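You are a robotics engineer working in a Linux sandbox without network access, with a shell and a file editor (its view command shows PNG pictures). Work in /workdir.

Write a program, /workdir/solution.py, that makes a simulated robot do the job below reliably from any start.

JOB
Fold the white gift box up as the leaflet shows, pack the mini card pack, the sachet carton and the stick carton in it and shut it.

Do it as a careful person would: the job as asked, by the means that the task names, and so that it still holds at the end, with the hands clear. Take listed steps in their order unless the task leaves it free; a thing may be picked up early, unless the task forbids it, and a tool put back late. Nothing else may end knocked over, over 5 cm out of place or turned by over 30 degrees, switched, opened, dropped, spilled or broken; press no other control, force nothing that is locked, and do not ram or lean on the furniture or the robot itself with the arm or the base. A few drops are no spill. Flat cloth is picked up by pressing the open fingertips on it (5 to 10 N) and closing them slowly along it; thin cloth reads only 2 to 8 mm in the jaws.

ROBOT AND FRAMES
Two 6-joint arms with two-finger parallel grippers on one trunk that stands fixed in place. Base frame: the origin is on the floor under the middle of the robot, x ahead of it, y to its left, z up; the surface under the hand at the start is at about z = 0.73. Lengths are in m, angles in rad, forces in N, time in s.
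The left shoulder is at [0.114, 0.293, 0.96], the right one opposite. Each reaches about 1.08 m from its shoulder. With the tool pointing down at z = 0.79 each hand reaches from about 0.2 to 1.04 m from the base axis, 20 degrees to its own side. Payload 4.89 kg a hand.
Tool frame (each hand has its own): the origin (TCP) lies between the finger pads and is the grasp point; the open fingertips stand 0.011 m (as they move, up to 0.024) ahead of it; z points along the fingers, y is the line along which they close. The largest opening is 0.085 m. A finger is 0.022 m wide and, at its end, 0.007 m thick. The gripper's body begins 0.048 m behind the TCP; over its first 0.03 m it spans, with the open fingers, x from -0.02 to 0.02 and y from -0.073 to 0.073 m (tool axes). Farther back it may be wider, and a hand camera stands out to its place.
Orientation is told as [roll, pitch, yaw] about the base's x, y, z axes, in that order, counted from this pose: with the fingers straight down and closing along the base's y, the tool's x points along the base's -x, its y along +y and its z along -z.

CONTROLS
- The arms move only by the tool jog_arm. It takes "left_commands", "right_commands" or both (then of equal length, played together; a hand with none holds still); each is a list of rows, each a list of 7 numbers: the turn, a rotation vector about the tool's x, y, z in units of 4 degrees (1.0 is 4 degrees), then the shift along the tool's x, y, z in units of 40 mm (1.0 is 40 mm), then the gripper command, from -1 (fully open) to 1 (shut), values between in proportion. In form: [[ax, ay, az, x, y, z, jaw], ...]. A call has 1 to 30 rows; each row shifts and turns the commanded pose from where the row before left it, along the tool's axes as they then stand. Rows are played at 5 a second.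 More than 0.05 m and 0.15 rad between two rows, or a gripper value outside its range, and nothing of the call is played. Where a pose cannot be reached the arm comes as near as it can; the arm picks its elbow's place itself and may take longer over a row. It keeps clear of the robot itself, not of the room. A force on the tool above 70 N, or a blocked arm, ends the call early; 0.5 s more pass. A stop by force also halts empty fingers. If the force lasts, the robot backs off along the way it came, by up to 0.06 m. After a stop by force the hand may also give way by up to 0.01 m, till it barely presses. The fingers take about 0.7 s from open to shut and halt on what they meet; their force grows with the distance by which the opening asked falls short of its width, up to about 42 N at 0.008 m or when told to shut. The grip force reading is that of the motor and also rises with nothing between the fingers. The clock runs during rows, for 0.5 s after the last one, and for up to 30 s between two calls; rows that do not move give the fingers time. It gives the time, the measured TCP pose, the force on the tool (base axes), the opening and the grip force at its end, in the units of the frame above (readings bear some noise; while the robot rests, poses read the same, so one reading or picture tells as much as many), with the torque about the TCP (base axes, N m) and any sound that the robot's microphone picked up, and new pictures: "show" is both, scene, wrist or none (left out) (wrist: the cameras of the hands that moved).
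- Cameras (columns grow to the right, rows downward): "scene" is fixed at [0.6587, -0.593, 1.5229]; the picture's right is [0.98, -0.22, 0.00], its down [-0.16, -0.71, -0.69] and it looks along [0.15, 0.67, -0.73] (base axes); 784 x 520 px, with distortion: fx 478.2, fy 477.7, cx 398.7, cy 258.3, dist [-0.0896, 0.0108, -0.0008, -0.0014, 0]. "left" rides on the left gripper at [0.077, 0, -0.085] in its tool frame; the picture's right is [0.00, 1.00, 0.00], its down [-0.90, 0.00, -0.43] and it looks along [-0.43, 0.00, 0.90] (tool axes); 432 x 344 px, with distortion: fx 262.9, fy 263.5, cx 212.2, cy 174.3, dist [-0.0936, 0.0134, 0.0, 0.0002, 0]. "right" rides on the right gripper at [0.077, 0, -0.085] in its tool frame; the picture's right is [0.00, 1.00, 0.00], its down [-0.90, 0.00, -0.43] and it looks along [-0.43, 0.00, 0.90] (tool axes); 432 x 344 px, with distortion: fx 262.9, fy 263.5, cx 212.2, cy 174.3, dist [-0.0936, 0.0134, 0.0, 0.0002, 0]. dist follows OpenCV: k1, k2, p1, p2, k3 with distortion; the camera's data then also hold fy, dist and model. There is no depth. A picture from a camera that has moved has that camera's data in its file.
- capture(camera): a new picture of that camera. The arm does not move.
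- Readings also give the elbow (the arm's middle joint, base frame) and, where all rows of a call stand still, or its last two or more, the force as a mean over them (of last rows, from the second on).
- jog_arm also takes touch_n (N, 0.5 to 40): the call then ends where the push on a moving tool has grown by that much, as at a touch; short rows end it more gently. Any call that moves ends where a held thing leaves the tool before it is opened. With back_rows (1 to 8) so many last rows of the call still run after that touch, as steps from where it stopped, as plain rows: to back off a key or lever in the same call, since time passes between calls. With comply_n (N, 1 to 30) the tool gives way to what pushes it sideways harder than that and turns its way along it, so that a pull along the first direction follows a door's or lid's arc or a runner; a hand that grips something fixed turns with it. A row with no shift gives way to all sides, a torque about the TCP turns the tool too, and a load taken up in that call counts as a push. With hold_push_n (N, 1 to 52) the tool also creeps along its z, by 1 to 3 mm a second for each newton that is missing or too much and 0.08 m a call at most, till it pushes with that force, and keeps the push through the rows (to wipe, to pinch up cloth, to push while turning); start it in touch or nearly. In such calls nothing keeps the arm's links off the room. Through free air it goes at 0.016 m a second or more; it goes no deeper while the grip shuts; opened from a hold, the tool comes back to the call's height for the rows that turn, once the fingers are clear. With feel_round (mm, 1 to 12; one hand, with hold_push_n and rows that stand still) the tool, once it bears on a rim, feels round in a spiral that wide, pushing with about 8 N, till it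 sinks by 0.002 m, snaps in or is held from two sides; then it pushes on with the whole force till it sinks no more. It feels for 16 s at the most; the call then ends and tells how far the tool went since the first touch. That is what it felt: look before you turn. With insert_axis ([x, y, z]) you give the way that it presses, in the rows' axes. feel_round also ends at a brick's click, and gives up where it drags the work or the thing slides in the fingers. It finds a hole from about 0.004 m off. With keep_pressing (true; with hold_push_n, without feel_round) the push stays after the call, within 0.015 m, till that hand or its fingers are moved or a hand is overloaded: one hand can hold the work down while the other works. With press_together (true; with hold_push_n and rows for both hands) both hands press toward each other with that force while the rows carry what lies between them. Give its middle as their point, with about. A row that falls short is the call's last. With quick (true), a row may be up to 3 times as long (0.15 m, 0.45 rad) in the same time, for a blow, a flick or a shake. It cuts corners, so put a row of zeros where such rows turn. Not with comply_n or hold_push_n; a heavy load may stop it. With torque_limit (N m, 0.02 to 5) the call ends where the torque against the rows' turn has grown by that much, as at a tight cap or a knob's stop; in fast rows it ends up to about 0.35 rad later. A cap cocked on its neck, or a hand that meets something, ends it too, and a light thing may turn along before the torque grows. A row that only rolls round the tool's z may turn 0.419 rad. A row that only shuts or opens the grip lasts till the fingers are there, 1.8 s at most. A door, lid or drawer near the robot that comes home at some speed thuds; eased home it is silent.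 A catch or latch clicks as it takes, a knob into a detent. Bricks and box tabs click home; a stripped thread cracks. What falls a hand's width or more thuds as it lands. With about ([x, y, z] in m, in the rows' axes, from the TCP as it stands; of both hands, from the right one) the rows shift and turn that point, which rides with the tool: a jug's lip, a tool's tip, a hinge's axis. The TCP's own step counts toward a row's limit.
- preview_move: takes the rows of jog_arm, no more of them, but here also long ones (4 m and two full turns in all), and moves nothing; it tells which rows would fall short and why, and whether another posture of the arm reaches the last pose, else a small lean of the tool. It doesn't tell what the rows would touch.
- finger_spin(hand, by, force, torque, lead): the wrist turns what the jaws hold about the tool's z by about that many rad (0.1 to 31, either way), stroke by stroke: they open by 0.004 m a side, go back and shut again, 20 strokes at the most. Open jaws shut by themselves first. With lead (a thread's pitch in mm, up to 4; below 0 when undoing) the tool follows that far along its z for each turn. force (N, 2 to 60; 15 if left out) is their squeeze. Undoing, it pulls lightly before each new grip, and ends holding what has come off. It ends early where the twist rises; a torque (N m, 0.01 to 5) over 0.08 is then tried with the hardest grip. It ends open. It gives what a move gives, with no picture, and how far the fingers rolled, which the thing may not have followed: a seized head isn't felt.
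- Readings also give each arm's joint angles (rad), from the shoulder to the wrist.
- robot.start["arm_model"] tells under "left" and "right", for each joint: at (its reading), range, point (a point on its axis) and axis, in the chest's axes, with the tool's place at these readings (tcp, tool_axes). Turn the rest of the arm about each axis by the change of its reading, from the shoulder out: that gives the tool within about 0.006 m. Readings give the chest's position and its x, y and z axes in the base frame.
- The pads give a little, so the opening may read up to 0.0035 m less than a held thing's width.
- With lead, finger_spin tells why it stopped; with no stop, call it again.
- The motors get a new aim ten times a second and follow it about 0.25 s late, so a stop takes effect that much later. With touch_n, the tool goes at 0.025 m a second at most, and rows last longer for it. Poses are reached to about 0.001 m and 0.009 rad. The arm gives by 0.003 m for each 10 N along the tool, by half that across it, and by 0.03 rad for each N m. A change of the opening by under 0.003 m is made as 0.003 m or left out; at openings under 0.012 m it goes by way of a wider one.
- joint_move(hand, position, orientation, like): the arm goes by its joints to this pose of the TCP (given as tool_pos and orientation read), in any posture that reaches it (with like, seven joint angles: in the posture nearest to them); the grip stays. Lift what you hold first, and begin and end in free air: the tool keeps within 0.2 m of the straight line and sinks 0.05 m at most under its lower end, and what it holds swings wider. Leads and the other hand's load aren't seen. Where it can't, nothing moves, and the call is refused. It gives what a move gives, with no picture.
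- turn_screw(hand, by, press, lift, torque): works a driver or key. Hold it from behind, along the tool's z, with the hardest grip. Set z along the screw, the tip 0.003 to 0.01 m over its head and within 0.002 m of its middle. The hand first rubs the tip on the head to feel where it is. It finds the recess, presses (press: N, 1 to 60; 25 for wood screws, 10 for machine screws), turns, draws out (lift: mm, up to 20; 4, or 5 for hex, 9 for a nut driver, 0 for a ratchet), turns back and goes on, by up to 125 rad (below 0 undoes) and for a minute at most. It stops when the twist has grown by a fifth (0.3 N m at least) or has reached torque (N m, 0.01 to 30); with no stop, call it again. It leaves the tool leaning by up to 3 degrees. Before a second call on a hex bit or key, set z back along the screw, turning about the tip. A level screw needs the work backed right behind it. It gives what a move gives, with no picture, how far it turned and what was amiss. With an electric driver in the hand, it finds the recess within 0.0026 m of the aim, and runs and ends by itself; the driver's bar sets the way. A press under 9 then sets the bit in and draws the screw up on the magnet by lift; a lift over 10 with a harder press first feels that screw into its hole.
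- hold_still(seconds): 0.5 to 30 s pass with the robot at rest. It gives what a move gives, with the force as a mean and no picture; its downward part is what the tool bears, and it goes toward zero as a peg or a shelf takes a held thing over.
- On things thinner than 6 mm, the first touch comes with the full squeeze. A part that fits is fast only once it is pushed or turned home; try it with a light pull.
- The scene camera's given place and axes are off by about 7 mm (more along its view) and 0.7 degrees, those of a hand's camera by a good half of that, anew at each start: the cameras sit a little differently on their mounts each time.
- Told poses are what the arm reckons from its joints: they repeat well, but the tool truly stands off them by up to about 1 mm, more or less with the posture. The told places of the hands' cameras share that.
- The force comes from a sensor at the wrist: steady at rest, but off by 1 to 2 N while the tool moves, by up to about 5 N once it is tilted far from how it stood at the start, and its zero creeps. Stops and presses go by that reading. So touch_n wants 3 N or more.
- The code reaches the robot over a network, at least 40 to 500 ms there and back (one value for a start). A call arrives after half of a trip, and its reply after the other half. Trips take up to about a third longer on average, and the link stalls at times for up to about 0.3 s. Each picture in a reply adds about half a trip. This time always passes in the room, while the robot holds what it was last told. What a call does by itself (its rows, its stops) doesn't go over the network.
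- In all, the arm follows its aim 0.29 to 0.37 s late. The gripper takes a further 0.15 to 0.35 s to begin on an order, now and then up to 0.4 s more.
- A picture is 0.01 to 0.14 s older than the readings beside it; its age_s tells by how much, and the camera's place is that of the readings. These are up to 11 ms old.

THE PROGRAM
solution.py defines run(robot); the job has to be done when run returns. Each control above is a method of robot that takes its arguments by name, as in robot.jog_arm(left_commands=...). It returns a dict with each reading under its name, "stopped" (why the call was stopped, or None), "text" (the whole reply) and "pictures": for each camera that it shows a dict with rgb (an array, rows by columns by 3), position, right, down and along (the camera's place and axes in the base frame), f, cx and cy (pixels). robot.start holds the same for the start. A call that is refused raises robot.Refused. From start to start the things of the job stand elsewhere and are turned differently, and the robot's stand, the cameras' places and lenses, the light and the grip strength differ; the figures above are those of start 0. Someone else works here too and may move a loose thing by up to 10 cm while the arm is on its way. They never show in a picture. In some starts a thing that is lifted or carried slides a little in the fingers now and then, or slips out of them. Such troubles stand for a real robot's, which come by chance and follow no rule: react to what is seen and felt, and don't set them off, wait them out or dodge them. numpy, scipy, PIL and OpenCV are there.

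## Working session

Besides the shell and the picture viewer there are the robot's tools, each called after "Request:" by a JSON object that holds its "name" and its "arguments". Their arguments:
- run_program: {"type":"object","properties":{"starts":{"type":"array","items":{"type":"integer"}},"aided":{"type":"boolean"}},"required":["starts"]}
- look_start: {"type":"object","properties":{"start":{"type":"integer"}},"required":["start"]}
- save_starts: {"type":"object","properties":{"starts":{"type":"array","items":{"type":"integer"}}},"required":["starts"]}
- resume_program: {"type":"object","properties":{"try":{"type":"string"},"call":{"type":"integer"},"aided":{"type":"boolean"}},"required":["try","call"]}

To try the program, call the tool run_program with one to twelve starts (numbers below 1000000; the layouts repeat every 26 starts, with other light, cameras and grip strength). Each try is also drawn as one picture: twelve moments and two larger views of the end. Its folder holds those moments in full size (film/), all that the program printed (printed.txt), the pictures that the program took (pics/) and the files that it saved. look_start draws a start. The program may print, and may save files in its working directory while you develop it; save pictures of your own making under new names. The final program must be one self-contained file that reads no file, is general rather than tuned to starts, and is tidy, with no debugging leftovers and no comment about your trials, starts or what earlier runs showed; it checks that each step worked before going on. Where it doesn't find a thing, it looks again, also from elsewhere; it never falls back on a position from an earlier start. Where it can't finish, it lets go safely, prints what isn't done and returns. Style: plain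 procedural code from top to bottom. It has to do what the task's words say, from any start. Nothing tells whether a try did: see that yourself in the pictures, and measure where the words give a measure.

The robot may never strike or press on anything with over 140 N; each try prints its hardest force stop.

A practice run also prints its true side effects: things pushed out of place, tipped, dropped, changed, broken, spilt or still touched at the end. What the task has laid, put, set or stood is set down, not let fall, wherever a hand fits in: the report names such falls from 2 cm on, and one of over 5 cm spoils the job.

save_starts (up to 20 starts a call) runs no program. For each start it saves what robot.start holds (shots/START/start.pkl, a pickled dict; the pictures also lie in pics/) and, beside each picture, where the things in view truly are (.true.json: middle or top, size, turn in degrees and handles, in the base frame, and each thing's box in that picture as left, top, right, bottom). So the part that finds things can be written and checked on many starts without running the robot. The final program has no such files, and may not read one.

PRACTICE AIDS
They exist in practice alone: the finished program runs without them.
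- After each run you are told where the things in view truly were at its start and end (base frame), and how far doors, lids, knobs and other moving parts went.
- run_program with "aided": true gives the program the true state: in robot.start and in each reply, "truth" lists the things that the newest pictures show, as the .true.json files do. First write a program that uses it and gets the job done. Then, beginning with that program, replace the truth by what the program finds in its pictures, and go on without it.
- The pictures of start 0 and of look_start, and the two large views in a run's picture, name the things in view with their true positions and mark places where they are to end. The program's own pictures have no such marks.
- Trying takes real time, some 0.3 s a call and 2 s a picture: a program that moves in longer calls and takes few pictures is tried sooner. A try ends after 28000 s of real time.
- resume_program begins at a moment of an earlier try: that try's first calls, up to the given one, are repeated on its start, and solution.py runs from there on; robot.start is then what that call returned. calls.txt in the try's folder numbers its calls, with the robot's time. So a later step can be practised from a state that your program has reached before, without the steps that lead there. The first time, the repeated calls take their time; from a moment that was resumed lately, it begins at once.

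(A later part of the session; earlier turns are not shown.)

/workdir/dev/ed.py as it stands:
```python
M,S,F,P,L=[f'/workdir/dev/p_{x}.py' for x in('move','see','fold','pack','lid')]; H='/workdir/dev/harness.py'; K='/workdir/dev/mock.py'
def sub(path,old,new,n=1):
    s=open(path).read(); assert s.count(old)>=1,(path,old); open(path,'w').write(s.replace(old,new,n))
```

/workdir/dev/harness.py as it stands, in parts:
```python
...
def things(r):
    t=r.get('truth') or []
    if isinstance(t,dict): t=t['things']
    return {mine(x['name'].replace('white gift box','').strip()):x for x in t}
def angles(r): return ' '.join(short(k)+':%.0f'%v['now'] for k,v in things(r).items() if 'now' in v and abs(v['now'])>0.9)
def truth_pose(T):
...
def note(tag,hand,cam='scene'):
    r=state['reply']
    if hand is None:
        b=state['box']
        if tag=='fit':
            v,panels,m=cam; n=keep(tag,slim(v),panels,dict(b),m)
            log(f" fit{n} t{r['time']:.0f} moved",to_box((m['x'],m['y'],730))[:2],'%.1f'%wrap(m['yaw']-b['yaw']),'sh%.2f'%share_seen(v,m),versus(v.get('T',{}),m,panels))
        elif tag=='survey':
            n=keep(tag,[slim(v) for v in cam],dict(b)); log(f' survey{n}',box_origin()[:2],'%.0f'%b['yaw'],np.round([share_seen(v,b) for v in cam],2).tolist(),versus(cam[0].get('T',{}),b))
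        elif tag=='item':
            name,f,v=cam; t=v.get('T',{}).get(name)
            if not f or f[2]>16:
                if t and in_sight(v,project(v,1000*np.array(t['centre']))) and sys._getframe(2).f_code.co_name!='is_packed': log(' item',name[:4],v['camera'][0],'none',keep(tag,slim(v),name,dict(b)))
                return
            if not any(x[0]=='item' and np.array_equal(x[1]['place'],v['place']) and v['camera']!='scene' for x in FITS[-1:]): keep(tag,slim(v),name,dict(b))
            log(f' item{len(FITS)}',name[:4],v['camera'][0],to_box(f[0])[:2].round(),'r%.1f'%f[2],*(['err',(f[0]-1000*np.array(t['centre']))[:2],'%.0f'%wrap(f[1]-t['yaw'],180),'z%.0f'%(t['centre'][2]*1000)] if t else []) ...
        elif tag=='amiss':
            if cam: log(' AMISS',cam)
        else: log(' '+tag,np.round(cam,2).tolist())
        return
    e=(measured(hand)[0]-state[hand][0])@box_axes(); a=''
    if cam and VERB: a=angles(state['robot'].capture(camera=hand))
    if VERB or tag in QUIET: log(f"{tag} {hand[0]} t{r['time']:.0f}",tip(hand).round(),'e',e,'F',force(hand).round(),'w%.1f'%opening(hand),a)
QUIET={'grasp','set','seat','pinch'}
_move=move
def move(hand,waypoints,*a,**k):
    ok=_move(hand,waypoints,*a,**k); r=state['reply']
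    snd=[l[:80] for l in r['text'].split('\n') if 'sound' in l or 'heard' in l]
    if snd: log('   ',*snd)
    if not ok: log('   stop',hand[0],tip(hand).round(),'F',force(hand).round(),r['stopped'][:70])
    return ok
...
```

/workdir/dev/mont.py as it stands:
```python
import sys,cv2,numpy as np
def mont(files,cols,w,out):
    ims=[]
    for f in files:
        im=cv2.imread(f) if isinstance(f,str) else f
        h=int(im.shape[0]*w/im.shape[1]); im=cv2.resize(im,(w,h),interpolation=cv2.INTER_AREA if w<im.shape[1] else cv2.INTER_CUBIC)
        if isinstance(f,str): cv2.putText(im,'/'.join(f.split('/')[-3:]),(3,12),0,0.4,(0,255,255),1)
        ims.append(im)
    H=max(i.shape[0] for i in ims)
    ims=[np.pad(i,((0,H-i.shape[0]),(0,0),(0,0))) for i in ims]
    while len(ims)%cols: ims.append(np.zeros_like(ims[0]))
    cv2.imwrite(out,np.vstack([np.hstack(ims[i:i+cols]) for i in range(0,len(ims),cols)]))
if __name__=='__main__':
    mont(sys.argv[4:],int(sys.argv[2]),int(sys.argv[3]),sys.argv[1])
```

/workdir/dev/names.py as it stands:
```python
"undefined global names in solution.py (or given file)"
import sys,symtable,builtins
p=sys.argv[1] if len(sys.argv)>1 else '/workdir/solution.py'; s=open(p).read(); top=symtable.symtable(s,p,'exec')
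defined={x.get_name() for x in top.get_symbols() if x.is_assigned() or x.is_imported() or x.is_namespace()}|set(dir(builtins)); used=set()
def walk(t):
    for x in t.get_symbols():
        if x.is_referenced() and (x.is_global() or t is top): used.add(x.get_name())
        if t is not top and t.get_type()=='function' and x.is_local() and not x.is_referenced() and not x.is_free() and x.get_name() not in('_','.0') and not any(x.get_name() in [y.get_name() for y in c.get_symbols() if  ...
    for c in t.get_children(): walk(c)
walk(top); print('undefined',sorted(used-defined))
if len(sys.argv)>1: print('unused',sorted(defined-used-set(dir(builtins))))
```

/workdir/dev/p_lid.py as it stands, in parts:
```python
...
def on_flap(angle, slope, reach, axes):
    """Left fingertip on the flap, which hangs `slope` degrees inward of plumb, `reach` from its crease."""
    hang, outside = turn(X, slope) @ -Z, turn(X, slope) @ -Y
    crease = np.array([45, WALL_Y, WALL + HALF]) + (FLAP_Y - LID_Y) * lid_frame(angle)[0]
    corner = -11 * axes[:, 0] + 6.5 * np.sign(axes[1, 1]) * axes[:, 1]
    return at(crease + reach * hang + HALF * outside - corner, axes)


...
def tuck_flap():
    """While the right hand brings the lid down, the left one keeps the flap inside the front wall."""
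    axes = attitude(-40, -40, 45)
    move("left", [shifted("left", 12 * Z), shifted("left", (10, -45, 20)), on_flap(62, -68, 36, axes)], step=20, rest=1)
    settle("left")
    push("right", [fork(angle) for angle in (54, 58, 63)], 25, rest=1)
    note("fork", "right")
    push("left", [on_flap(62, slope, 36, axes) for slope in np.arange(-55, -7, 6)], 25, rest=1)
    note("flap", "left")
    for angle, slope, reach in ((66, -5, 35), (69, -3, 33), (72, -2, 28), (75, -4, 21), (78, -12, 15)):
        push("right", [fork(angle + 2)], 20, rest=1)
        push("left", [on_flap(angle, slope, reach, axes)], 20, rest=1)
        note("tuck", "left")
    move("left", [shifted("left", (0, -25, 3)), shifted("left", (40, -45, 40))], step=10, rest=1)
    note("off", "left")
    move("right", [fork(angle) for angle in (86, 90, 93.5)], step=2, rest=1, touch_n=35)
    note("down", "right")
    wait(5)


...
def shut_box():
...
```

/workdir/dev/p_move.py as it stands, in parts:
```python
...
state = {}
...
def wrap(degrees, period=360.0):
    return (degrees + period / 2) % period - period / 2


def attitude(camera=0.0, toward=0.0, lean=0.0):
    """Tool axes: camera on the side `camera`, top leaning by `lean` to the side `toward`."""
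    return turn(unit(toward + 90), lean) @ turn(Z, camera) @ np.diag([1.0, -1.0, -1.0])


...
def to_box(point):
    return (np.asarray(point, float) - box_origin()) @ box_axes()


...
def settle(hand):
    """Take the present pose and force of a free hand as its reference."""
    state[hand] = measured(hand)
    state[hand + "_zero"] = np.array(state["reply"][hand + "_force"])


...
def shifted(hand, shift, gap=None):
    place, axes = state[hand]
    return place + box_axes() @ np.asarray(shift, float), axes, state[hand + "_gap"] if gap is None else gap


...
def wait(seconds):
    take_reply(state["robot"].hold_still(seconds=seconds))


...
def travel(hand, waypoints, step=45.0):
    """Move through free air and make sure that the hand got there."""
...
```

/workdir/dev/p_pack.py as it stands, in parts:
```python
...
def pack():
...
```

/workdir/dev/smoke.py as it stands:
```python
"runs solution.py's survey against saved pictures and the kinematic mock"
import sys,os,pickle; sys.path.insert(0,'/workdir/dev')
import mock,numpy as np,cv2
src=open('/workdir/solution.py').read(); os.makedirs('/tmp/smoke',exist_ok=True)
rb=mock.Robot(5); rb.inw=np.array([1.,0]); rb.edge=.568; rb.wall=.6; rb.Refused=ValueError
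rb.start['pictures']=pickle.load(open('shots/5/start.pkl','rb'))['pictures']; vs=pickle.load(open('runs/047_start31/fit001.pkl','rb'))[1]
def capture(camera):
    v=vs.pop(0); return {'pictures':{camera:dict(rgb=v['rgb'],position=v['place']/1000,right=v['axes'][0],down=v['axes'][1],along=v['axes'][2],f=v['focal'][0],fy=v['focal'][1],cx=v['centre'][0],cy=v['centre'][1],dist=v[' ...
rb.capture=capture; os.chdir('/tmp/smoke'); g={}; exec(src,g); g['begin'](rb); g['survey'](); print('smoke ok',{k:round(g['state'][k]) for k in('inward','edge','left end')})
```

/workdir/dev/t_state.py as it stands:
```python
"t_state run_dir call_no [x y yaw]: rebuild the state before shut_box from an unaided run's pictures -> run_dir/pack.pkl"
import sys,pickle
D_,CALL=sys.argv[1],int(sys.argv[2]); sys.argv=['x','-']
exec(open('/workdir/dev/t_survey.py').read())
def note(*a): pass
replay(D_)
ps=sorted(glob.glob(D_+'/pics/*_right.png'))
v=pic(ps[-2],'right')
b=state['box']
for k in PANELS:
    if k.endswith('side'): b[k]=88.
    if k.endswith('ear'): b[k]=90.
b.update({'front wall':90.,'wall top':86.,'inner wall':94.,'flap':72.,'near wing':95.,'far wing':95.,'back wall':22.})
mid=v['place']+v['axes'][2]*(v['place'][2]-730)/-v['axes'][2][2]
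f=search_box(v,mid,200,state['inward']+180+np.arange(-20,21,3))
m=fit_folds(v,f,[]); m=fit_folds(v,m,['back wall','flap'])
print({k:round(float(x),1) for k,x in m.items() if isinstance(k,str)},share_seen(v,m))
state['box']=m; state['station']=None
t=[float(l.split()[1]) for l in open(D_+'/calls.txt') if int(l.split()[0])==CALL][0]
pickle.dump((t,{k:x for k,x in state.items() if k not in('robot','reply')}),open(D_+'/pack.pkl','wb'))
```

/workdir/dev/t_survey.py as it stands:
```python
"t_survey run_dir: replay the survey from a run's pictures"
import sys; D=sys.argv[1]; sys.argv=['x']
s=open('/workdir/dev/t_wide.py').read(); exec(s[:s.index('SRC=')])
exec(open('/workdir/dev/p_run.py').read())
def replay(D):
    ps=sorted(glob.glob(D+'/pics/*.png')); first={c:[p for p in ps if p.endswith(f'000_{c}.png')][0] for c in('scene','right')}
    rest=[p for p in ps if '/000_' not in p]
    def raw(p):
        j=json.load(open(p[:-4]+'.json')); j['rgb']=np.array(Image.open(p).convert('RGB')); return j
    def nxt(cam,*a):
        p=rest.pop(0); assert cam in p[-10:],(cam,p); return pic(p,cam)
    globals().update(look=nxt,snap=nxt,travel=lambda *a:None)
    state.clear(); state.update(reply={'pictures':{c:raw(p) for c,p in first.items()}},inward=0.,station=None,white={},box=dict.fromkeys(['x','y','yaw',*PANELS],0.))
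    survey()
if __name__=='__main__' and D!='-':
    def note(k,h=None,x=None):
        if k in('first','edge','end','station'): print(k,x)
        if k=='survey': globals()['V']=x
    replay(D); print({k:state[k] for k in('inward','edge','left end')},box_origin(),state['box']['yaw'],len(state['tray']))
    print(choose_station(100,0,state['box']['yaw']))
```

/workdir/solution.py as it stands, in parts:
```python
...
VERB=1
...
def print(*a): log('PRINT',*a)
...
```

Request:
{"name": "resume_program", "arguments": {"try": "085_start7820", "call": 280, "aided": true}}

```text
start 7820: the program ran to its end; ended at 787 s after 4 calls; force stops 0; side effects: gift box lid is still touched; gift box flap is still touched; picture: runs/087_start7820/film.png
truly, at the start (base frame, m): white gift box middle [0.515, -0.587, 0.731], turned 153.0 degrees; mini card pack middle [0.755, -0.301, 0.742], turned 55.0 degrees; white gift box inside top [0.514, -0.588, 0.733], turned 153.0 degrees; sachet carton middle [0.689, -0.255, 0.742], turned 54.0 degrees; stick carton middle [0.81, -0.339, 0.742], turned 56.0 degrees; white gift box right side middle [0.399, -0.527, 0.731], turned to 0.0 degrees (shut 90.0, open 0.0); white gift box right back ear middle [0.35, -0.622, 0.731], turned to 0.0 degrees (shut 90.0, open 0.0); white gift box back wall middle [0.464, -0.685, 0.731], turned to -0.0 degrees (shut 90.0, open 0.0); white gift box right front ear middle [0.449, -0.431, 0.731], turned to -0.0 degrees (shut 90.0, open 0.0); white gift box right lid wing middle [0.308, -0.727, 0.731], turned to 0.0 degrees (shut 90.0, open 0.0); white gift box front wall middle [0.566, -0.488, 0.731], turned to -0.0 degrees (shut 90.0, open 0.0); white gift box lid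 middle [0.415, -0.779, 0.731], turned to 0.0 degrees (shut 90.0, open 0.0); white gift box wall top middle [0.581, -0.46, 0.731], turned to -0.0 degrees (shut 90.0, open 0.0); white gift box left side middle [0.631, -0.647, 0.731], turned to 0.0 degrees (shut 90.0, open 0.0); white gift box left back ear middle [0.581, -0.742, 0.731], turned to 0.0 degrees (shut 90.0, open 0.0); white gift box inner wall middle [0.596, -0.431, 0.731], turned to -0.0 degrees (shut 90.0, open 0.0)
truly, at the end (base frame, m): white gift box middle [0.574, -0.4, 0.731], turned 134.0 degrees; mini card pack middle [0.607, -0.43, 0.741], turned -46.0 degrees; white gift box inside top [0.573, -0.401, 0.733], turned 134.0 degrees; sachet carton middle [0.546, -0.368, 0.741], turned -46.0 degrees; stick carton middle [0.533, -0.439, 0.741], turned -47.0 degrees; white gift box right back ear middle [0.468, -0.401, 0.761], turned to 91.8 degrees (shut 90.0, open 0.0); white gift box back wall middle [0.515, -0.456, 0.761], turned to 90.4 degrees (shut 90.0, open 0.0); white gift box lid flap middle [0.603, -0.373, 0.871], turned to 111.3 degrees (shut 90.0, open 0.0); white gift box wall top middle [0.631, -0.346, 0.789], turned to 93.8 degrees (shut 90.0, open 0.0); white gift box right front ear middle [0.581, -0.294, 0.761], turned to 89.6 degrees (shut 90.0, open 0.0); white gift box right lid wing middle [0.503, -0.337, 0.828], turned to 95.5 degrees (shut 90.0, open 0.0); white gift box lid middle [0.556, -0.418, 0.842], turned to 46.4 degrees (shut 90.0, open 0.0); white gift box inner wall middle [0.628, -0.348, 0.76], turned to 85.5 degrees (shut 90.0, open 0.0); white gift box front wall middle [0.633, -0.343, 0.761], turned to 89.5 degrees (shut 90.0, open 0.0); white gift box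 right side middle [0.504, -0.327, 0.761], turned to 89.7 degrees (shut 90.0, open 0.0); white gift box left back ear middle [0.568, -0.506, 0.761], turned to 90.0 degrees (shut 90.0, open 0.0)
truly, parts that move: white gift box right side turns from 90 (shut) to 0 (open) degrees: 0 at the start, 0 to 89.7 on the way, 89.7 at the end; white gift box right back ear turns from 90 (shut) to 0 (open) degrees: 0 at the start, 0 to 91.9 on the way, 91.8 at the end; white gift box back wall turns from 90 (shut) to 0 (open) degrees: -0 at the start, -0 to 90.4 on the way, 90.4 at the end; white gift box right front ear turns from 90 (shut) to 0 (open) degrees: -0 at the start, -0 to 89.6 on the way, 89.6 at the end; white gift box right lid wing turns from 90 (shut) to 0 (open) degrees: 0 at the start, 0 to 95.5 on the way, 95.5 at the end; white gift box front wall turns from 90 (shut) to 0 (open) degrees: -0 at the start, -0 to 89.6 on the way, 89.5 at the end; white gift box lid turns from 90 (shut) to 0 (open) degrees: 0 at the start, -0.4 to 47.3 on the way, 46.4 at the end; white gift box wall top turns from 90 (shut) to 0 (open) degrees: -0 at the start, -0 to 93.8 on the way, 93.8 at the end
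```

```bash
cd /workdir && cat runs/087_start7820/log.txt; head -8 runs/087_start7820/calls.txt; tail -5 runs/087_start7820/calls.txt; cat runs/086_start7820/calls.txt | tail -36
```

```text
== probe t786 09:37:50 cpu1
left [ 47.1 -71.6  89.8] F [ 0.5 -0.9  0. ] w 0.0
right [44.3 58.8 67.8] F [-1.2  0.1  2.3] w 70.8
scene nbe:92 bw:90 fl:111 wt:94 nfe:90 nw:96 l:46 iw:86 fw:90 ns:90 fbe:90 (array([  1.8, -18.2,   0. ]), np.float64(-0.7043339584730575))
right nbe:92 bw:90 fl:111 wt:94 nw:96 l:46 iw:86 fw:90 ns:90 fs:90 (array([  1.8, -18.2,   0. ]), np.float64(-0.7043339584730575))
left nbe:92 bw:90 fl:111 wt:94 nfe:90 nw:96 l:46 iw:86 fw:90 ns:90 fbe:90 (array([  1.8, -18.2,   0. ]), np.float64(-0.7043339584730575))
DONE t787 09:37:53
1 8.7 s jog_arm
2 8.8 s capture
3 12.6 s jog_arm
4 12.7 s capture
5 16.6 s jog_arm
6 16.7 s capture
7 16.8 s capture
8 23.6 s jog_arm
280 785.8 s jog_arm
281 785.9 s capture
282 786.0 s capture
283 786.2 s capture
284 787.3 s hold_still
279 779.1 s jog_arm
280 780.6 s jog_arm
281 780.7 s capture
282 783.1 s jog_arm
283 784.6 s jog_arm
284 784.7 s capture
285 787.4 s jog_arm
286 787.5 s capture
287 788.6 s jog_arm
288 790.0 s jog_arm
289 790.0 s capture
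290 791.2 s jog_arm
291 792.4 s jog_arm
292 792.4 s capture
293 793.6 s jog_arm
294 794.8 s jog_arm
295 794.8 s capture
296 796.0 s jog_arm
297 797.1 s jog_arm
298 797.2 s capture
299 798.4 s jog_arm
300 799.5 s jog_arm
301 799.6 s capture
302 802.4 s jog_arm
303 802.4 s capture
304 804.8 s jog_arm
305 804.9 s capture
306 810.5 s hold_still
307 812.4 s jog_arm
308 814.2 s jog_arm
309 814.2 s capture
310 816.0 s jog_arm
311 818.8 s jog_arm
312 821.1 s jog_arm
313 821.2 s capture
314 822.6 s hold_still
```

Request:
{"name": "resume_program", "arguments": {"try": "085_start7820", "call": 273, "aided": true}}

```text
start 7820: the program ran to its end; ended at 758 s after 4 calls; force stops 0; side effects: gift box roll is still touched; picture: runs/088_start7820/film.png
truly, at the start (base frame, m): white gift box middle [0.515, -0.587, 0.731], turned 153.0 degrees; mini card pack middle [0.755, -0.301, 0.742], turned 55.0 degrees; white gift box inside top [0.514, -0.588, 0.733], turned 153.0 degrees; sachet carton middle [0.689, -0.255, 0.742], turned 54.0 degrees; stick carton middle [0.81, -0.339, 0.742], turned 56.0 degrees; white gift box right side middle [0.399, -0.527, 0.731], turned to 0.0 degrees (shut 90.0, open 0.0); white gift box right back ear middle [0.35, -0.622, 0.731], turned to 0.0 degrees (shut 90.0, open 0.0); white gift box back wall middle [0.464, -0.685, 0.731], turned to -0.0 degrees (shut 90.0, open 0.0); white gift box right front ear middle [0.449, -0.431, 0.731], turned to -0.0 degrees (shut 90.0, open 0.0); white gift box right lid wing middle [0.308, -0.727, 0.731], turned to 0.0 degrees (shut 90.0, open 0.0); white gift box front wall middle [0.566, -0.488, 0.731], turned to -0.0 degrees (shut 90.0, open 0.0); white gift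 box lid middle [0.415, -0.779, 0.731], turned to 0.0 degrees (shut 90.0, open 0.0); white gift box wall top middle [0.581, -0.46, 0.731], turned to -0.0 degrees (shut 90.0, open 0.0); white gift box left side middle [0.631, -0.647, 0.731], turned to 0.0 degrees (shut 90.0, open 0.0); white gift box left back ear middle [0.581, -0.742, 0.731], turned to 0.0 degrees (shut 90.0, open 0.0); white gift box inner wall middle [0.596, -0.431, 0.731], turned to -0.0 degrees (shut 90.0, open 0.0)
truly, at the end (base frame, m): white gift box middle [0.563, -0.414, 0.732], turned 135.0 degrees; mini card pack middle [0.598, -0.443, 0.742], turned -45.0 degrees; white gift box inside top [0.562, -0.415, 0.734], turned 135.0 degrees; sachet carton middle [0.535, -0.381, 0.742], turned -45.0 degrees; stick carton middle [0.524, -0.452, 0.742], turned -46.0 degrees; white gift box right front ear middle [0.568, -0.307, 0.761], turned to 89.6 degrees (shut 90.0, open 0.0); white gift box wall top middle [0.62, -0.358, 0.789], turned to 91.7 degrees (shut 90.0, open 0.0); white gift box right side middle [0.492, -0.341, 0.761], turned to 89.4 degrees (shut 90.0, open 0.0); white gift box front wall middle [0.622, -0.356, 0.761], turned to 89.5 degrees (shut 90.0, open 0.0); white gift box lid flap middle [0.371, -0.603, 0.841], turned to 78.9 degrees (shut 90.0, open 0.0); white gift box lid middle [0.417, -0.557, 0.787], turned to -0.4 degrees (shut 90.0, open 0.0); white gift box right lid wing middle [0.355, -0.486, 0.809], turned to 95.5 degrees (shut 90.0, open 0.0); white gift box right back ear middle [0.458, -0.416, 0.762], turned to 91.9 degrees (shut 90.0, open 0.0); gift tray middle [0.745, -0.294, 0.736], turned 55.0 degrees; white gift box left lid wing middle [0.488, -0.621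, 0.809], turned to 95.4 degrees (shut 90.0, open 0.0); white gift box left side middle [0.635, -0.486, 0.761], turned to 89.8 degrees (shut 90.0, open 0.0)
truly, parts that move: white gift box right side turns from 90 (shut) to 0 (open) degrees: 0 at the start, 0 to 89.4 on the way, 89.4 at the end; white gift box right back ear turns from 90 (shut) to 0 (open) degrees: 0 at the start, 0 to 91.9 on the way, 91.9 at the end; white gift box back wall turns from 90 (shut) to 0 (open) degrees: -0 at the start, -0 to 23.4 on the way, 23.4 at the end; white gift box right front ear turns from 90 (shut) to 0 (open) degrees: -0 at the start, -0 to 89.6 on the way, 89.6 at the end; white gift box right lid wing turns from 90 (shut) to 0 (open) degrees: 0 at the start, 0 to 95.5 on the way, 95.5 at the end; white gift box front wall turns from 90 (shut) to 0 (open) degrees: -0 at the start, -0 to 89.5 on the way, 89.5 at the end; white gift box lid turns from 90 (shut) to 0 (open) degrees: 0 at the start, -0.4 to 0 on the way, -0.4 at the end; white gift box wall top turns from 90 (shut) to 0 (open) degrees: -0 at the start, -0 to 91.7 on the way, 91.7 at the end
```

Request:
{"name": "resume_program", "arguments": {"try": "085_start7820", "call": 277, "aided": true}}

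```text
start 7820: the program ran to its end; ended at 781 s after 4 calls; force stops 0; side effects: gift box roll is still touched; gift box lid is still touched; picture: runs/089_start7820/film.png
truly, at the start (base frame, m): white gift box middle [0.515, -0.587, 0.731], turned 153.0 degrees; mini card pack middle [0.755, -0.301, 0.742], turned 55.0 degrees; white gift box inside top [0.514, -0.588, 0.733], turned 153.0 degrees; sachet carton middle [0.689, -0.255, 0.742], turned 54.0 degrees; stick carton middle [0.81, -0.339, 0.742], turned 56.0 degrees; white gift box right side middle [0.399, -0.527, 0.731], turned to 0.0 degrees (shut 90.0, open 0.0); white gift box right back ear middle [0.35, -0.622, 0.731], turned to 0.0 degrees (shut 90.0, open 0.0); white gift box back wall middle [0.464, -0.685, 0.731], turned to -0.0 degrees (shut 90.0, open 0.0); white gift box right front ear middle [0.449, -0.431, 0.731], turned to -0.0 degrees (shut 90.0, open 0.0); white gift box right lid wing middle [0.308, -0.727, 0.731], turned to 0.0 degrees (shut 90.0, open 0.0); white gift box front wall middle [0.566, -0.488, 0.731], turned to -0.0 degrees (shut 90.0, open 0.0); white gift box lid middle [0.415, -0.779, 0.731], turned to 0.0 degrees (shut 90.0, open 0.0); white gift box wall top middle [0.581, -0.46, 0.731], turned to -0.0 degrees (shut 90.0, open 0.0); white gift box left side middle [0.631, -0.647, 0.731], turned to 0.0 degrees (shut 90.0, open 0.0); white gift box left back ear middle [0.581, -0.742, 0.731], turned to 0.0 degrees (shut 90.0, open 0.0); white gift box inner wall middle [0.596, -0.431, 0.731], turned to -0.0 degrees (shut 90.0, open 0.0)
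truly, at the end (base frame, m): white gift box middle [0.564, -0.414, 0.732], turned 134.0 degrees; sachet carton middle [0.536, -0.381, 0.741], turned -46.0 degrees; stick carton middle [0.525, -0.452, 0.741], turned -46.0 degrees; white gift box right front ear middle [0.57, -0.307, 0.761], turned to 89.6 degrees (shut 90.0, open 0.0); white gift box right back ear middle [0.459, -0.416, 0.761], turned to 91.8 degrees (shut 90.0, open 0.0); white gift box back wall middle [0.506, -0.471, 0.761], turned to 90.4 degrees (shut 90.0, open 0.0); white gift box lid middle [0.545, -0.432, 0.843], turned to 45.0 degrees (shut 90.0, open 0.0); white gift box right lid wing middle [0.492, -0.352, 0.83], turned to 95.5 degrees (shut 90.0, open 0.0); white gift box wall top middle [0.62, -0.359, 0.789], turned to 93.9 degrees (shut 90.0, open 0.0); white gift box right side middle [0.493, -0.341, 0.761], turned to 89.7 degrees (shut 90.0, open 0.0); white gift box front wall middle [0.623, -0.356, 0.761], turned to 89.5 degrees (shut 90.0, open 0.0); white gift box inner wall middle [0.618, -0.361, 0.76], turned to 85.4 degrees (shut 90.0, open 0.0); white gift box lid flap middle [0.599, -0.38, 0.883], turned to 78.8 degrees (shut 90.0, open 0.0); white gift box left back ear middle [0.559, -0.52, 0.761], turned to 90.1 degrees (shut 90.0, open 0.0); white gift box left lid wing middle [0.625, -0.487, 0.83], turned to 95.4 degrees (shut 90.0, open 0.0); white gift box left side middle [0.635, -0.486, 0.761], turned to 89.7 degrees (shut 90.0, open 0.0)
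truly, parts that move: white gift box right side turns from 90 (shut) to 0 (open) degrees: 0 at the start, 0 to 89.7 on the way, 89.7 at the end; white gift box right back ear turns from 90 (shut) to 0 (open) degrees: 0 at the start, 0 to 91.9 on the way, 91.8 at the end; white gift box back wall turns from 90 (shut) to 0 (open) degrees: -0 at the start, -0 to 90.4 on the way, 90.4 at the end; white gift box right front ear turns from 90 (shut) to 0 (open) degrees: -0 at the start, -0 to 89.6 on the way, 89.6 at the end; white gift box right lid wing turns from 90 (shut) to 0 (open) degrees: 0 at the start, 0 to 95.5 on the way, 95.5 at the end; white gift box front wall turns from 90 (shut) to 0 (open) degrees: -0 at the start, -0 to 89.6 on the way, 89.5 at the end; white gift box lid turns from 90 (shut) to 0 (open) degrees: 0 at the start, -0.4 to 47.3 on the way, 45 at the end; white gift box wall top turns from 90 (shut) to 0 (open) degrees: -0 at the start, -0 to 93.9 on the way, 93.9 at the end
```

```bash
cd /workdir && cat runs/088_start7820/log.txt runs/089_start7820/log.txt
```

```text
== probe t756 09:38:44 cpu0
left [ 70.5 -72.5  67.7] F [ 2.2  4.3 25.2] w 0.0
right [ 46.1 339.3  27.6] F [-0.8 -1.2 -0.2] w 70.5
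scene nfe:90 wt:92 ns:89 fw:90 iw:88 fl:79 nw:96 nbe:92 fwg:95 (array([-0.4, -0.5,  0. ]), np.float64(0.29566604152694254))
right wt:92 ns:89 fw:90 fl:79 nw:96 nbe:92 fwg:95 fs:90 bw:23 (array([-0.4, -0.5,  0. ]), np.float64(0.29566604152694254))
left nfe:90 wt:92 ns:89 fw:90 fl:79 nw:96 nbe:92 fwg:95 fs:90 (array([-0.4, -0.5,  0. ]), np.float64(0.29566604152694254))
DONE t758 09:38:46
== probe t779 09:39:23 cpu0
left [ 69.3 -72.9  67.5] F [ 2.2  2.6 26.2] w 0.0
right [44.5 62.3 74. ] F [-1.8 -2.1  0.6] w 70.5
scene nfe:90 nbe:92 bw:90 l:45 nw:96 wt:94 ns:90 fw:90 fl:79 fbe:90 fwg:95 fs:90 (array([-1.1, -1.3,  0. ]), np.float64(-0.7043339584730575))
right nfe:90 nbe:92 bw:90 l:45 nw:96 wt:94 ns:90 fw:90 iw:86 fl:79 fbe:90 fwg:95 fs:90 (array([-1.1, -1.3,  0. ]), np.float64(-0.7043339584730575))
left nfe:90 nbe:92 bw:90 l:45 nw:96 wt:94 ns:90 fw:90 iw:86 fl:79 fbe:90 fwg:95 fs:90 (array([-1.1, -1.3,  0. ]), np.float64(-0.7043339584730575))
DONE t781 09:39:25
```

Request:
{"name": "resume_program", "arguments": {"try": "085_start7820", "call": 278, "aided": true}}

```text
start 7820: the program ran to its end; ended at 783 s after 4 calls; force stops 0; side effects: gift box lid is still touched; picture: runs/090_start7820/film.png
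truly, at the start (base frame, m): white gift box middle [0.515, -0.587, 0.731], turned 153.0 degrees; mini card pack middle [0.755, -0.301, 0.742], turned 55.0 degrees; white gift box inside top [0.514, -0.588, 0.733], turned 153.0 degrees; sachet carton middle [0.689, -0.255, 0.742], turned 54.0 degrees; stick carton middle [0.81, -0.339, 0.742], turned 56.0 degrees; white gift box right side middle [0.399, -0.527, 0.731], turned to 0.0 degrees (shut 90.0, open 0.0); white gift box right back ear middle [0.35, -0.622, 0.731], turned to 0.0 degrees (shut 90.0, open 0.0); white gift box back wall middle [0.464, -0.685, 0.731], turned to -0.0 degrees (shut 90.0, open 0.0); white gift box right front ear middle [0.449, -0.431, 0.731], turned to -0.0 degrees (shut 90.0, open 0.0); white gift box right lid wing middle [0.308, -0.727, 0.731], turned to 0.0 degrees (shut 90.0, open 0.0); white gift box front wall middle [0.566, -0.488, 0.731], turned to -0.0 degrees (shut 90.0, open 0.0); white gift box lid middle [0.415, -0.779, 0.731], turned to 0.0 degrees (shut 90.0, open 0.0); white gift box wall top middle [0.581, -0.46, 0.731], turned to -0.0 degrees (shut 90.0, open 0.0); white gift box left side middle [0.631, -0.647, 0.731], turned to 0.0 degrees (shut 90.0, open 0.0); white gift box left back ear middle [0.581, -0.742, 0.731], turned to 0.0 degrees (shut 90.0, open 0.0); white gift box inner wall middle [0.596, -0.431, 0.731], turned to -0.0 degrees (shut 90.0, open 0.0)
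truly, at the end (base frame, m): white gift box middle [0.573, -0.401, 0.731], turned 134.0 degrees; mini card pack middle [0.606, -0.431, 0.741], turned -46.0 degrees; sachet carton middle [0.544, -0.369, 0.741], turned -46.0 degrees; stick carton middle [0.532, -0.44, 0.741], turned -46.0 degrees; white gift box right back ear middle [0.467, -0.403, 0.761], turned to 91.8 degrees (shut 90.0, open 0.0); white gift box back wall middle [0.514, -0.458, 0.761], turned to 89.5 degrees (shut 90.0, open 0.0); white gift box lid middle [0.545, -0.428, 0.853], turned to 35.2 degrees (shut 90.0, open 0.0); white gift box wall top middle [0.629, -0.347, 0.789], turned to 93.8 degrees (shut 90.0, open 0.0); white gift box right front ear middle [0.579, -0.295, 0.761], turned to 89.6 degrees (shut 90.0, open 0.0); white gift box right lid wing middle [0.494, -0.346, 0.843], turned to 95.5 degrees (shut 90.0, open 0.0); white gift box front wall middle [0.632, -0.344, 0.761], turned to 89.5 degrees (shut 90.0, open 0.0); white gift box inner wall middle [0.627, -0.349, 0.76], turned to 85.5 degrees (shut 90.0, open 0.0); white gift box lid flap middle [0.593, -0.382, 0.905], turned to 78.8 degrees (shut 90.0, open 0.0); white gift box right side middle [0.502, -0.328, 0.761], turned to 89.7 degrees (shut 90.0, open 0.0); white gift box left back ear middle [0.567, -0.508, 0.761], turned to 89.6 degrees (shut 90.0, open 0.0); white gift box left side middle [0.644, -0.474, 0.761], turned to 89.7 degrees (shut 90.0, open 0.0)
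truly, parts that move: white gift box right side turns from 90 (shut) to 0 (open) degrees: 0 at the start, 0 to 89.7 on the way, 89.7 at the end; white gift box right back ear turns from 90 (shut) to 0 (open) degrees: 0 at the start, 0 to 91.9 on the way, 91.8 at the end; white gift box back wall turns from 90 (shut) to 0 (open) degrees: -0 at the start, -0 to 90.4 on the way, 89.5 at the end; white gift box right front ear turns from 90 (shut) to 0 (open) degrees: -0 at the start, -0 to 89.6 on the way, 89.6 at the end; white gift box right lid wing turns from 90 (shut) to 0 (open) degrees: 0 at the start, 0 to 95.5 on the way, 95.5 at the end; white gift box front wall turns from 90 (shut) to 0 (open) degrees: -0 at the start, -0 to 89.6 on the way, 89.5 at the end; white gift box lid turns from 90 (shut) to 0 (open) degrees: 0 at the start, -0.4 to 47.3 on the way, 35.2 at the end; white gift box wall top turns from 90 (shut) to 0 (open) degrees: -0 at the start, -0 to 93.8 on the way, 93.8 at the end
```

```bash
cd /workdir && cat runs/090_start7820/log.txt; python dev/mont.py /tmp/m.png 2 640 $(ls runs/089_start7820/pics/*_{scene,left}.png | grep -v /000_ | sort | tail -2) $(ls runs/090_start7820/pics/*_{scene,left}.png | grep -v /000_ | sort| tail -2); ls runs/090_start7820/pics | tail
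```

```text
== probe t782 09:40:14 cpu0
left [ 46.1 -96.8  96.3] F [-0.4  0.7 -0.4] w 0.0
right [44.6 62.3 73.7] F [-0.9 -2.6  0. ] w 70.5
scene nbe:92 bw:90 l:35 wt:94 nfe:90 nw:96 fw:90 fl:79 ns:90 fbe:90 fwg:95 fs:90 (array([  1.8, -16.8,   0. ]), np.float64(-0.7043339584730575))
right nbe:92 bw:90 l:35 wt:94 nfe:90 nw:96 fw:90 iw:86 fl:79 ns:90 fbe:90 fwg:95 fs:90 (array([  1.8, -16.8,   0. ]), np.float64(-0.7043339584730575))
left nbe:92 bw:90 l:35 wt:94 nfe:90 nw:96 fw:90 iw:86 fl:79 ns:90 fbe:90 fs:90 (array([  1.8, -16.8,   0. ]), np.float64(-0.7043339584730575))
DONE t783 09:40:16
331_scene.json
331_scene.png
332_right.json
332_right.png
333_left.json
333_left.png
```

```bash
cd /workdir && python - <<'EOF'
s=open('dev/harness.py').read()
s=s.replace("    if cam and VERB: a=angles(state['robot'].capture(camera=hand))\n","    if cam and VERB:\n        c=state['robot'].capture(camera=hand); a=angles(c); p=truth_pose(things(c))\n        if p: a='box%s %.1f '%(to_box(p[0])[:2],wrap(p[1]-state['box']['yaw']))+a\n")
open('dev/harness.py','w').write(s)
EOF
cat > dev/extra.py <<'EOF'

def probe():
    state['left_gap']=0.; state['right_gap']=70.
    state['left_zero']=np.zeros(3); state['right_zero']=np.zeros(3)
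    note('start','left')
    for k in range(7):
        move('left',[shifted('left',4*Z)],rest=2); note('up%d'%(4*k+4),'left')
    wait(3); note('wait','left')
    move("left", [on_flap(62, -68, 36, attitude(-40, -40, 45))], step=20, rest=1); note('there','left')
    wait(3); note('wait','left')
EOF
dev/mk probe 85 pack s=7820 v=1
```

```text
resume 085_start7820 ['267', '741.5', 's', 'capture']
```

Request:
{"name": "resume_program", "arguments": {"try": "085_start7820", "call": 277, "aided": true}}

```text
start 7820: the program ran to its end; ended at 800 s after 22 calls; force stops 0; side effects: gift box lid is still touched; picture: runs/091_start7820/film.png
truly, at the start (base frame, m): white gift box middle [0.515, -0.587, 0.731], turned 153.0 degrees; mini card pack middle [0.755, -0.301, 0.742], turned 55.0 degrees; white gift box inside top [0.514, -0.588, 0.733], turned 153.0 degrees; sachet carton middle [0.689, -0.255, 0.742], turned 54.0 degrees; stick carton middle [0.81, -0.339, 0.742], turned 56.0 degrees; white gift box right side middle [0.399, -0.527, 0.731], turned to 0.0 degrees (shut 90.0, open 0.0); white gift box right back ear middle [0.35, -0.622, 0.731], turned to 0.0 degrees (shut 90.0, open 0.0); white gift box back wall middle [0.464, -0.685, 0.731], turned to -0.0 degrees (shut 90.0, open 0.0); white gift box right front ear middle [0.449, -0.431, 0.731], turned to -0.0 degrees (shut 90.0, open 0.0); white gift box right lid wing middle [0.308, -0.727, 0.731], turned to 0.0 degrees (shut 90.0, open 0.0); white gift box front wall middle [0.566, -0.488, 0.731], turned to -0.0 degrees (shut 90.0, open 0.0); white gift box lid middle [0.415, -0.779, 0.731], turned to 0.0 degrees (shut 90.0, open 0.0); white gift box wall top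 middle [0.581, -0.46, 0.731], turned to -0.0 degrees (shut 90.0, open 0.0); white gift box left side middle [0.631, -0.647, 0.731], turned to 0.0 degrees (shut 90.0, open 0.0); white gift box left back ear middle [0.581, -0.742, 0.731], turned to 0.0 degrees (shut 90.0, open 0.0); white gift box inner wall middle [0.596, -0.431, 0.731], turned to -0.0 degrees (shut 90.0, open 0.0)
truly, at the end (base frame, m): white gift box middle [0.565, -0.413, 0.731], turned 134.0 degrees; mini card pack middle [0.599, -0.443, 0.741], turned -45.0 degrees; sachet carton middle [0.537, -0.381, 0.741], turned -46.0 degrees; stick carton middle [0.526, -0.452, 0.741], turned -46.0 degrees; white gift box right back ear middle [0.459, -0.416, 0.761], turned to 91.8 degrees (shut 90.0, open 0.0); white gift box back wall middle [0.507, -0.47, 0.761], turned to 90.4 degrees (shut 90.0, open 0.0); white gift box lid middle [0.546, -0.432, 0.843], turned to 45.1 degrees (shut 90.0, open 0.0); white gift box right lid wing middle [0.492, -0.352, 0.83], turned to 95.5 degrees (shut 90.0, open 0.0); white gift box wall top middle [0.621, -0.359, 0.789], turned to 93.8 degrees (shut 90.0, open 0.0); white gift box right front ear middle [0.57, -0.307, 0.761], turned to 89.6 degrees (shut 90.0, open 0.0); white gift box lid flap middle [0.599, -0.38, 0.883], turned to 78.8 degrees (shut 90.0, open 0.0); white gift box front wall middle [0.623, -0.356, 0.761], turned to 89.5 degrees (shut 90.0, open 0.0); white gift box inner wall middle [0.618, -0.361, 0.76], turned to 85.5 degrees (shut 90.0, open 0.0); white gift box right side middle [0.494, -0.341, 0.761], turned to 89.7 degrees (shut 90.0, open 0.0); white gift box left back ear middle [0.559, -0.52, 0.761], turned to 90.1 degrees (shut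 90.0, open 0.0); white gift box left lid wing middle [0.625, -0.487, 0.83], turned to 95.3 degrees (shut 90.0, open 0.0)
truly, parts that move: white gift box right side turns from 90 (shut) to 0 (open) degrees: 0 at the start, 0 to 89.7 on the way, 89.7 at the end; white gift box right back ear turns from 90 (shut) to 0 (open) degrees: 0 at the start, 0 to 91.9 on the way, 91.8 at the end; white gift box back wall turns from 90 (shut) to 0 (open) degrees: -0 at the start, -0 to 90.4 on the way, 90.4 at the end; white gift box right front ear turns from 90 (shut) to 0 (open) degrees: -0 at the start, -0 to 89.6 on the way, 89.6 at the end; white gift box right lid wing turns from 90 (shut) to 0 (open) degrees: 0 at the start, 0 to 95.5 on the way, 95.5 at the end; white gift box front wall turns from 90 (shut) to 0 (open) degrees: -0 at the start, -0 to 89.6 on the way, 89.5 at the end; white gift box lid turns from 90 (shut) to 0 (open) degrees: 0 at the start, -0.4 to 47.3 on the way, 45.1 at the end; white gift box wall top turns from 90 (shut) to 0 (open) degrees: -0 at the start, -0 to 93.8 on the way, 93.8 at the end
```

```bash
cd /workdir && cut -c1-170 runs/091_start7820/log.txt
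```

```text
== probe t779 09:41:36 cpu0
start l t779 [ 69. -73.  67.] e [0. 0. 0.] F [ 2.  3. 26.] w0.0 box[-1.1 -1.3] -0.7 nfe:90 nbe:92 bw:90 l:45 nw:96 wt:94 ns:90 fw:90 fl:79 fbe:90 fwg:95
up4 l t781 [ 69. -73.  68.] e [-0.1  0.1 -3.9] F [ 2.  2. 20.] w0.0 box[-1.1 -1.3] -0.7 nfe:90 nbe:92 bw:90 l:45 nw:96 wt:94 ns:90 fw:90 fl:79 fbe:90 fwg:95
up8 l t782 [ 69. -73.  68.] e [-0.3  0.1 -7.7] F [ 0.  2. 14.] w0.0 box[-1.1 -1.3] -0.7 nfe:90 nbe:92 bw:90 l:45 nw:96 wt:94 ns:90 fw:90 fl:79 fbe:90 fwg:95
up12 l t784 [ 69. -73.  68.] e [ -0.4   0.1 -11.5] F [-1.  2.  7.] w0.0 box[-1.1 -1.3] -0.7 nfe:90 nbe:92 bw:90 l:45 nw:96 wt:94 ns:90 fw:90 fl:79 fbe:90 fwg:95
up16 l t785 [ 69. -73.  68.] e [ -0.4   0.2 -14.7] F [-1.  1.  0.] w0.0 box[-1.8 -2. ] -0.7 nfe:90 nbe:92 bw:90 l:45 nw:96 wt:94 ns:90 fw:90 fl:79 fbe:90 fwg:95
up20 l t787 [ 69. -73.  73.] e [ -0.4   0.4 -14.3] F [-0.  1. -1.] w0.0 box[-1.8 -2. ] -0.7 nbe:92 nfe:90 bw:90 l:45 nw:96 wt:94 ns:90 fw:90 fl:79 fbe:90 fwg:95
up24 l t788 [ 69. -73.  77.] e [ -0.4   0.3 -14.3] F [-0.  1. -0.] w0.0 box[-1.8 -2. ] -0.7 nbe:92 nfe:90 bw:90 l:45 nw:96 wt:94 ns:90 fw:90 fl:79 fbe:90 fwg:95
up28 l t790 [ 69. -73.  81.] e [ -0.4   0.4 -14.1] F [-0.  1. -0.] w0.0 box[-1.8 -2. ] -0.7 nbe:92 nfe:90 bw:90 l:45 nw:96 wt:94 fl:79 ns:90 fw:90 fbe:90 fwg:95
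wait l t793 [ 69. -73.  81.] e [ -0.4   0.4 -14.1] F [-1.  1. -0.] w0.0 box[-1.8 -2. ] -0.7 nbe:92 nfe:90 bw:90 l:45 nw:96 wt:94 fl:79 ns:90 fw:90 fbe:90 fwg:95
there l t795 [ 47. -97.  97.] e [ -0.3   0.6 -14.4] F [-0.  1. -0.] w0.0 box[-1.1 -2.7] -0.7 nbe:92 bw:90 l:45 nw:96 wt:94 nfe:90 fl:79 fw:90 iw:86 ns:90 fbe:90
wait l t798 [ 47. -97.  97.] e [ -0.4   0.6 -14.4] F [ 0.  1. -0.] w0.0 box[-1.1 -2.7] -0.7 nbe:92 bw:90 l:45 nw:96 wt:94 nfe:90 fl:79 fw:90 iw:86 ns:90 fbe:90
DONE t800 09:41:48
```

```bash
cd /workdir
python - <<'EOF'
exec(open('dev/ed.py').read())
sub(L,'''    move("left", [shifted("left", 12 * Z), shifted("left", (10, -45, 20)), on_flap(62, -68, 36, axes)], step=20, rest=1)
    settle("left")
''','''    # A pressing hand aims well under its fingertips, and would drag the box if it went aside before it is free.
    move("left", [shifted("left", 26 * Z)], step=8, rest=1)
    settle("left")
    note("up", "left")
    travel("left", [shifted("left", (5, -35, 5)), on_flap(66, -68, 36, axes)], step=20)
    note("aside", "left")
''')
EOF
cat > dev/extra.py <<'EOF'

def rest_of_shut():
    state['left_gap']=0.; state['right_gap']=70.
    state['left_zero']=np.zeros(3); state['right_zero']=np.zeros(3)
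    globals()['tip_lid_over']=lambda:None
    shut_box()
EOF
dev/mk rest_of_shut 85 pack s=7820 v=1
```

```text
resume 085_start7820 ['267', '741.5', 's', 'capture']
```

Request:
{"name": "resume_program", "arguments": {"try": "085_start7820", "call": 277, "aided": true}}

```text
start 7820: the program ran to its end; ended at 823 s after 36 calls; force stops 0; side effects: none; picture: runs/092_start7820/film.png
truly, at the start (base frame, m): white gift box middle [0.515, -0.587, 0.731], turned 153.0 degrees; mini card pack middle [0.755, -0.301, 0.742], turned 55.0 degrees; white gift box inside top [0.514, -0.588, 0.733], turned 153.0 degrees; sachet carton middle [0.689, -0.255, 0.742], turned 54.0 degrees; stick carton middle [0.81, -0.339, 0.742], turned 56.0 degrees; white gift box right side middle [0.399, -0.527, 0.731], turned to 0.0 degrees (shut 90.0, open 0.0); white gift box right back ear middle [0.35, -0.622, 0.731], turned to 0.0 degrees (shut 90.0, open 0.0); white gift box back wall middle [0.464, -0.685, 0.731], turned to -0.0 degrees (shut 90.0, open 0.0); white gift box right front ear middle [0.449, -0.431, 0.731], turned to -0.0 degrees (shut 90.0, open 0.0); white gift box right lid wing middle [0.308, -0.727, 0.731], turned to 0.0 degrees (shut 90.0, open 0.0); white gift box front wall middle [0.566, -0.488, 0.731], turned to -0.0 degrees (shut 90.0, open 0.0); white gift box lid middle [0.415, -0.779, 0.731], turned to 0.0 degrees (shut 90.0, open 0.0); white gift box wall top middle [0.581, -0.46, 0.731], turned to -0.0 degrees (shut 90.0, open 0.0); white gift box left side middle [0.631, -0.647, 0.731], turned to 0.0 degrees (shut 90.0, open 0.0); white gift box left back ear middle [0.581, -0.742, 0.731], turned to 0.0 degrees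 (shut 90.0, open 0.0); white gift box inner wall middle [0.596, -0.431, 0.731], turned to -0.0 degrees (shut 90.0, open 0.0)
truly, at the end (base frame, m): white gift box middle [0.566, -0.412, 0.731], turned 134.0 degrees; sachet carton middle [0.538, -0.379, 0.741], turned -46.0 degrees; stick carton middle [0.526, -0.451, 0.741], turned -46.0 degrees; white gift box lid middle [0.561, -0.417, 0.789], turned to 92.3 degrees (shut 90.0, open 0.0); white gift box wall top middle [0.623, -0.358, 0.789], turned to 93.8 degrees (shut 90.0, open 0.0); white gift box left lid wing middle [0.629, -0.483, 0.767], turned to 95.3 degrees (shut 90.0, open 0.0); white gift box left side middle [0.637, -0.485, 0.761], turned to 89.7 degrees (shut 90.0, open 0.0); white gift box lid flap middle [0.617, -0.363, 0.764], turned to 87.5 degrees (shut 90.0, open 0.0); white gift box inner wall middle [0.62, -0.36, 0.761], turned to 85.5 degrees (shut 90.0, open 0.0); white gift box back wall middle [0.507, -0.47, 0.761], turned to 87.9 degrees (shut 90.0, open 0.0); white gift box front wall middle [0.625, -0.355, 0.761], turned to 89.5 degrees (shut 90.0, open 0.0); white gift box right lid wing middle [0.498, -0.346, 0.767], turned to 95.5 degrees (shut 90.0, open 0.0); white gift box right front ear middle [0.572, -0.306, 0.761], turned to 89.6 degrees (shut 90.0, open 0.0); white gift box right side middle [0.495, -0.339, 0.761], turned to 89.7 degrees (shut 90.0, open 0.0); gift tray middle [0.745, -0.294, 0.736], turned 55.0 degrees; box leaflet middle [0.754, -0.821, 0.863], turned -130.0 degrees
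truly, parts that move: white gift box right side turns from 90 (shut) to 0 (open) degrees: 0 at the start, 0 to 89.7 on the way, 89.7 at the end; white gift box right back ear turns from 90 (shut) to 0 (open) degrees: 0 at the start, 0 to 91.9 on the way, 90.1 at the end; white gift box back wall turns from 90 (shut) to 0 (open) degrees: -0 at the start, -0 to 90.4 on the way, 87.9 at the end; white gift box right front ear turns from 90 (shut) to 0 (open) degrees: -0 at the start, -0 to 89.6 on the way, 89.6 at the end; white gift box right lid wing turns from 90 (shut) to 0 (open) degrees: 0 at the start, 0 to 95.5 on the way, 95.5 at the end; white gift box front wall turns from 90 (shut) to 0 (open) degrees: -0 at the start, -0 to 89.6 on the way, 89.5 at the end; white gift box lid turns from 90 (shut) to 0 (open) degrees: 0 at the start, -0.4 to 92.4 on the way, 92.3 at the end; white gift box wall top turns from 90 (shut) to 0 (open) degrees: -0 at the start, -0 to 93.8 on the way, 93.8 at the end
```

```bash
cd /workdir && sed -E 's/ (nfe|nbe|fbe|ffe|ns|fs|nw|fwg|fw|iw):[0-9]+//g' runs/092_start7820/log.txt
```

```text
== rest_of_shut t779 09:43:05 cpu0
up l t781 [ 70. -73.  79.] e [0. 0. 0.] F [0. 0. 0.] w0.0 box[-1.1 -1.3] -0.7 bw:90 l:45 wt:94 fl:79
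aside l t783 [  47. -102.  102.] e [0. 0. 0.] F [0. 0. 0.] w0.0 box[-1.1 -2.7] -0.7 bw:90 l:45 wt:94 fl:79
fork r t784 [45. 56. 66.] e [ 0.   0.1 -0.1] F [-2. -2.  1.] w70.8 box[-0.3 -4.8] -0.7 bw:90 fl:79 l:59 wt:94
flap l t787 [ 46. -74.  89.] e [-0.6 -0.8  0.2] F [-0. -1.  2.] w0.0 box[-0.3 -4.8] -0.7 fl:109 bw:90 l:60 wt:94
tuck l t790 [ 46. -73.  80.] e [-0.8 -0.6  0.3] F [-0. -1.  2.] w0.0 box[-1.1 -4.1] -0.7 fl:112 bw:89 wt:94 l:67
tuck l t792 [ 46. -75.  75.] e [-0.5 -0.7  0.7] F [-1. -1.  1.] w0.0 box[-1.1 -4.1] -0.7 bw:90 fl:111 wt:94 l:69
tuck l t795 [ 46. -77.  72.] e [-0.6 -0.4  0.4] F [-0. -1.  0.] w0.0 box[-1.1 -4.1] -0.7 bw:90 fl:109 wt:94 l:71
tuck l t797 [ 46. -80.  71.] e [-0.6 -0.4  0.4] F [-1. -1.  0.] w0.0 box[-1.1 -4.1] -0.7 bw:90 fl:106 wt:94 l:73
tuck l t799 [ 45. -83.  70.] e [-1.2 -0.5  0.2] F [-0. -1. -0.] w0.0 box[-1.1 -4.1] -0.7 bw:90 fl:97 wt:94 l:77
off l t802 [  86. -128.  110.] e [-0.6 -0.7  0.1] F [-0.  0. -0.] w0.0 box[-1.1 -4.1] -0.7 bw:89 l:78 fl:97 wt:94
down r t805 [45. 52. 41.] e [-0.1 -0.1  0. ] F [-1. -2.  2.] w70.5 box[-1.1 -4.1] -0.7 bw:89 l:92 wt:94 fl:88
free r t814 [ 45.  60. 226.] e [0. 0. 0.] F [0. 0. 0.] w70.5 box[-1.1 -4.1] -0.7 wt:94 fl:88 l:92 bw:88
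 fit1 t821 moved [-0.9  1.5] -0.7 sh0.97 err [0.1 5.6] -0.0/90 wt:86/94/86 bw:92/88 l:87/92 fl:72/88
 item mini r none 2
 item sach r none 3
 item stic r none 4
DONE t822 09:43:28
```

```bash
cd /workdir && rm -f dev/extra.py && dev/final && python dev/names.py solution.py | grep -v "unused local"; python dev/smoke.py 2>&1 | tail -3; diff bak/final4/solution.py solution.py; mkdir -p bak/final5 && cp solution.py dev/p_*.py bak/final5/; python -c "print([(s,s%26) for s in (9120,9101,9102,9103,9109,9122,9100,9105,9111,9114,9119,9124)])"
```

```text
1436 lines; longest 120
undefined []
unused ['run']
smoke ok {'inward': 0, 'edge': 569, 'left end': 594}
1362c1362,1363
<     move("left", [shifted("left", 12 * Z), shifted("left", (10, -45, 20)), on_flap(62, -68, 36, axes)], step=20, rest=1)
---
>     # A pressing hand aims well under its fingertips, and would drag the box if it went aside before it is free.
>     move("left", [shifted("left", 26 * Z)], step=8, rest=1)
1363a1365
>     travel("left", [shifted("left", (5, -35, 5)), on_flap(66, -68, 36, axes)], step=20)
[(9120, 20), (9101, 1), (9102, 2), (9103, 3), (9109, 9), (9122, 22), (9100, 0), (9105, 5), (9111, 11), (9114, 14), (9119, 19), (9124, 24)]
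```

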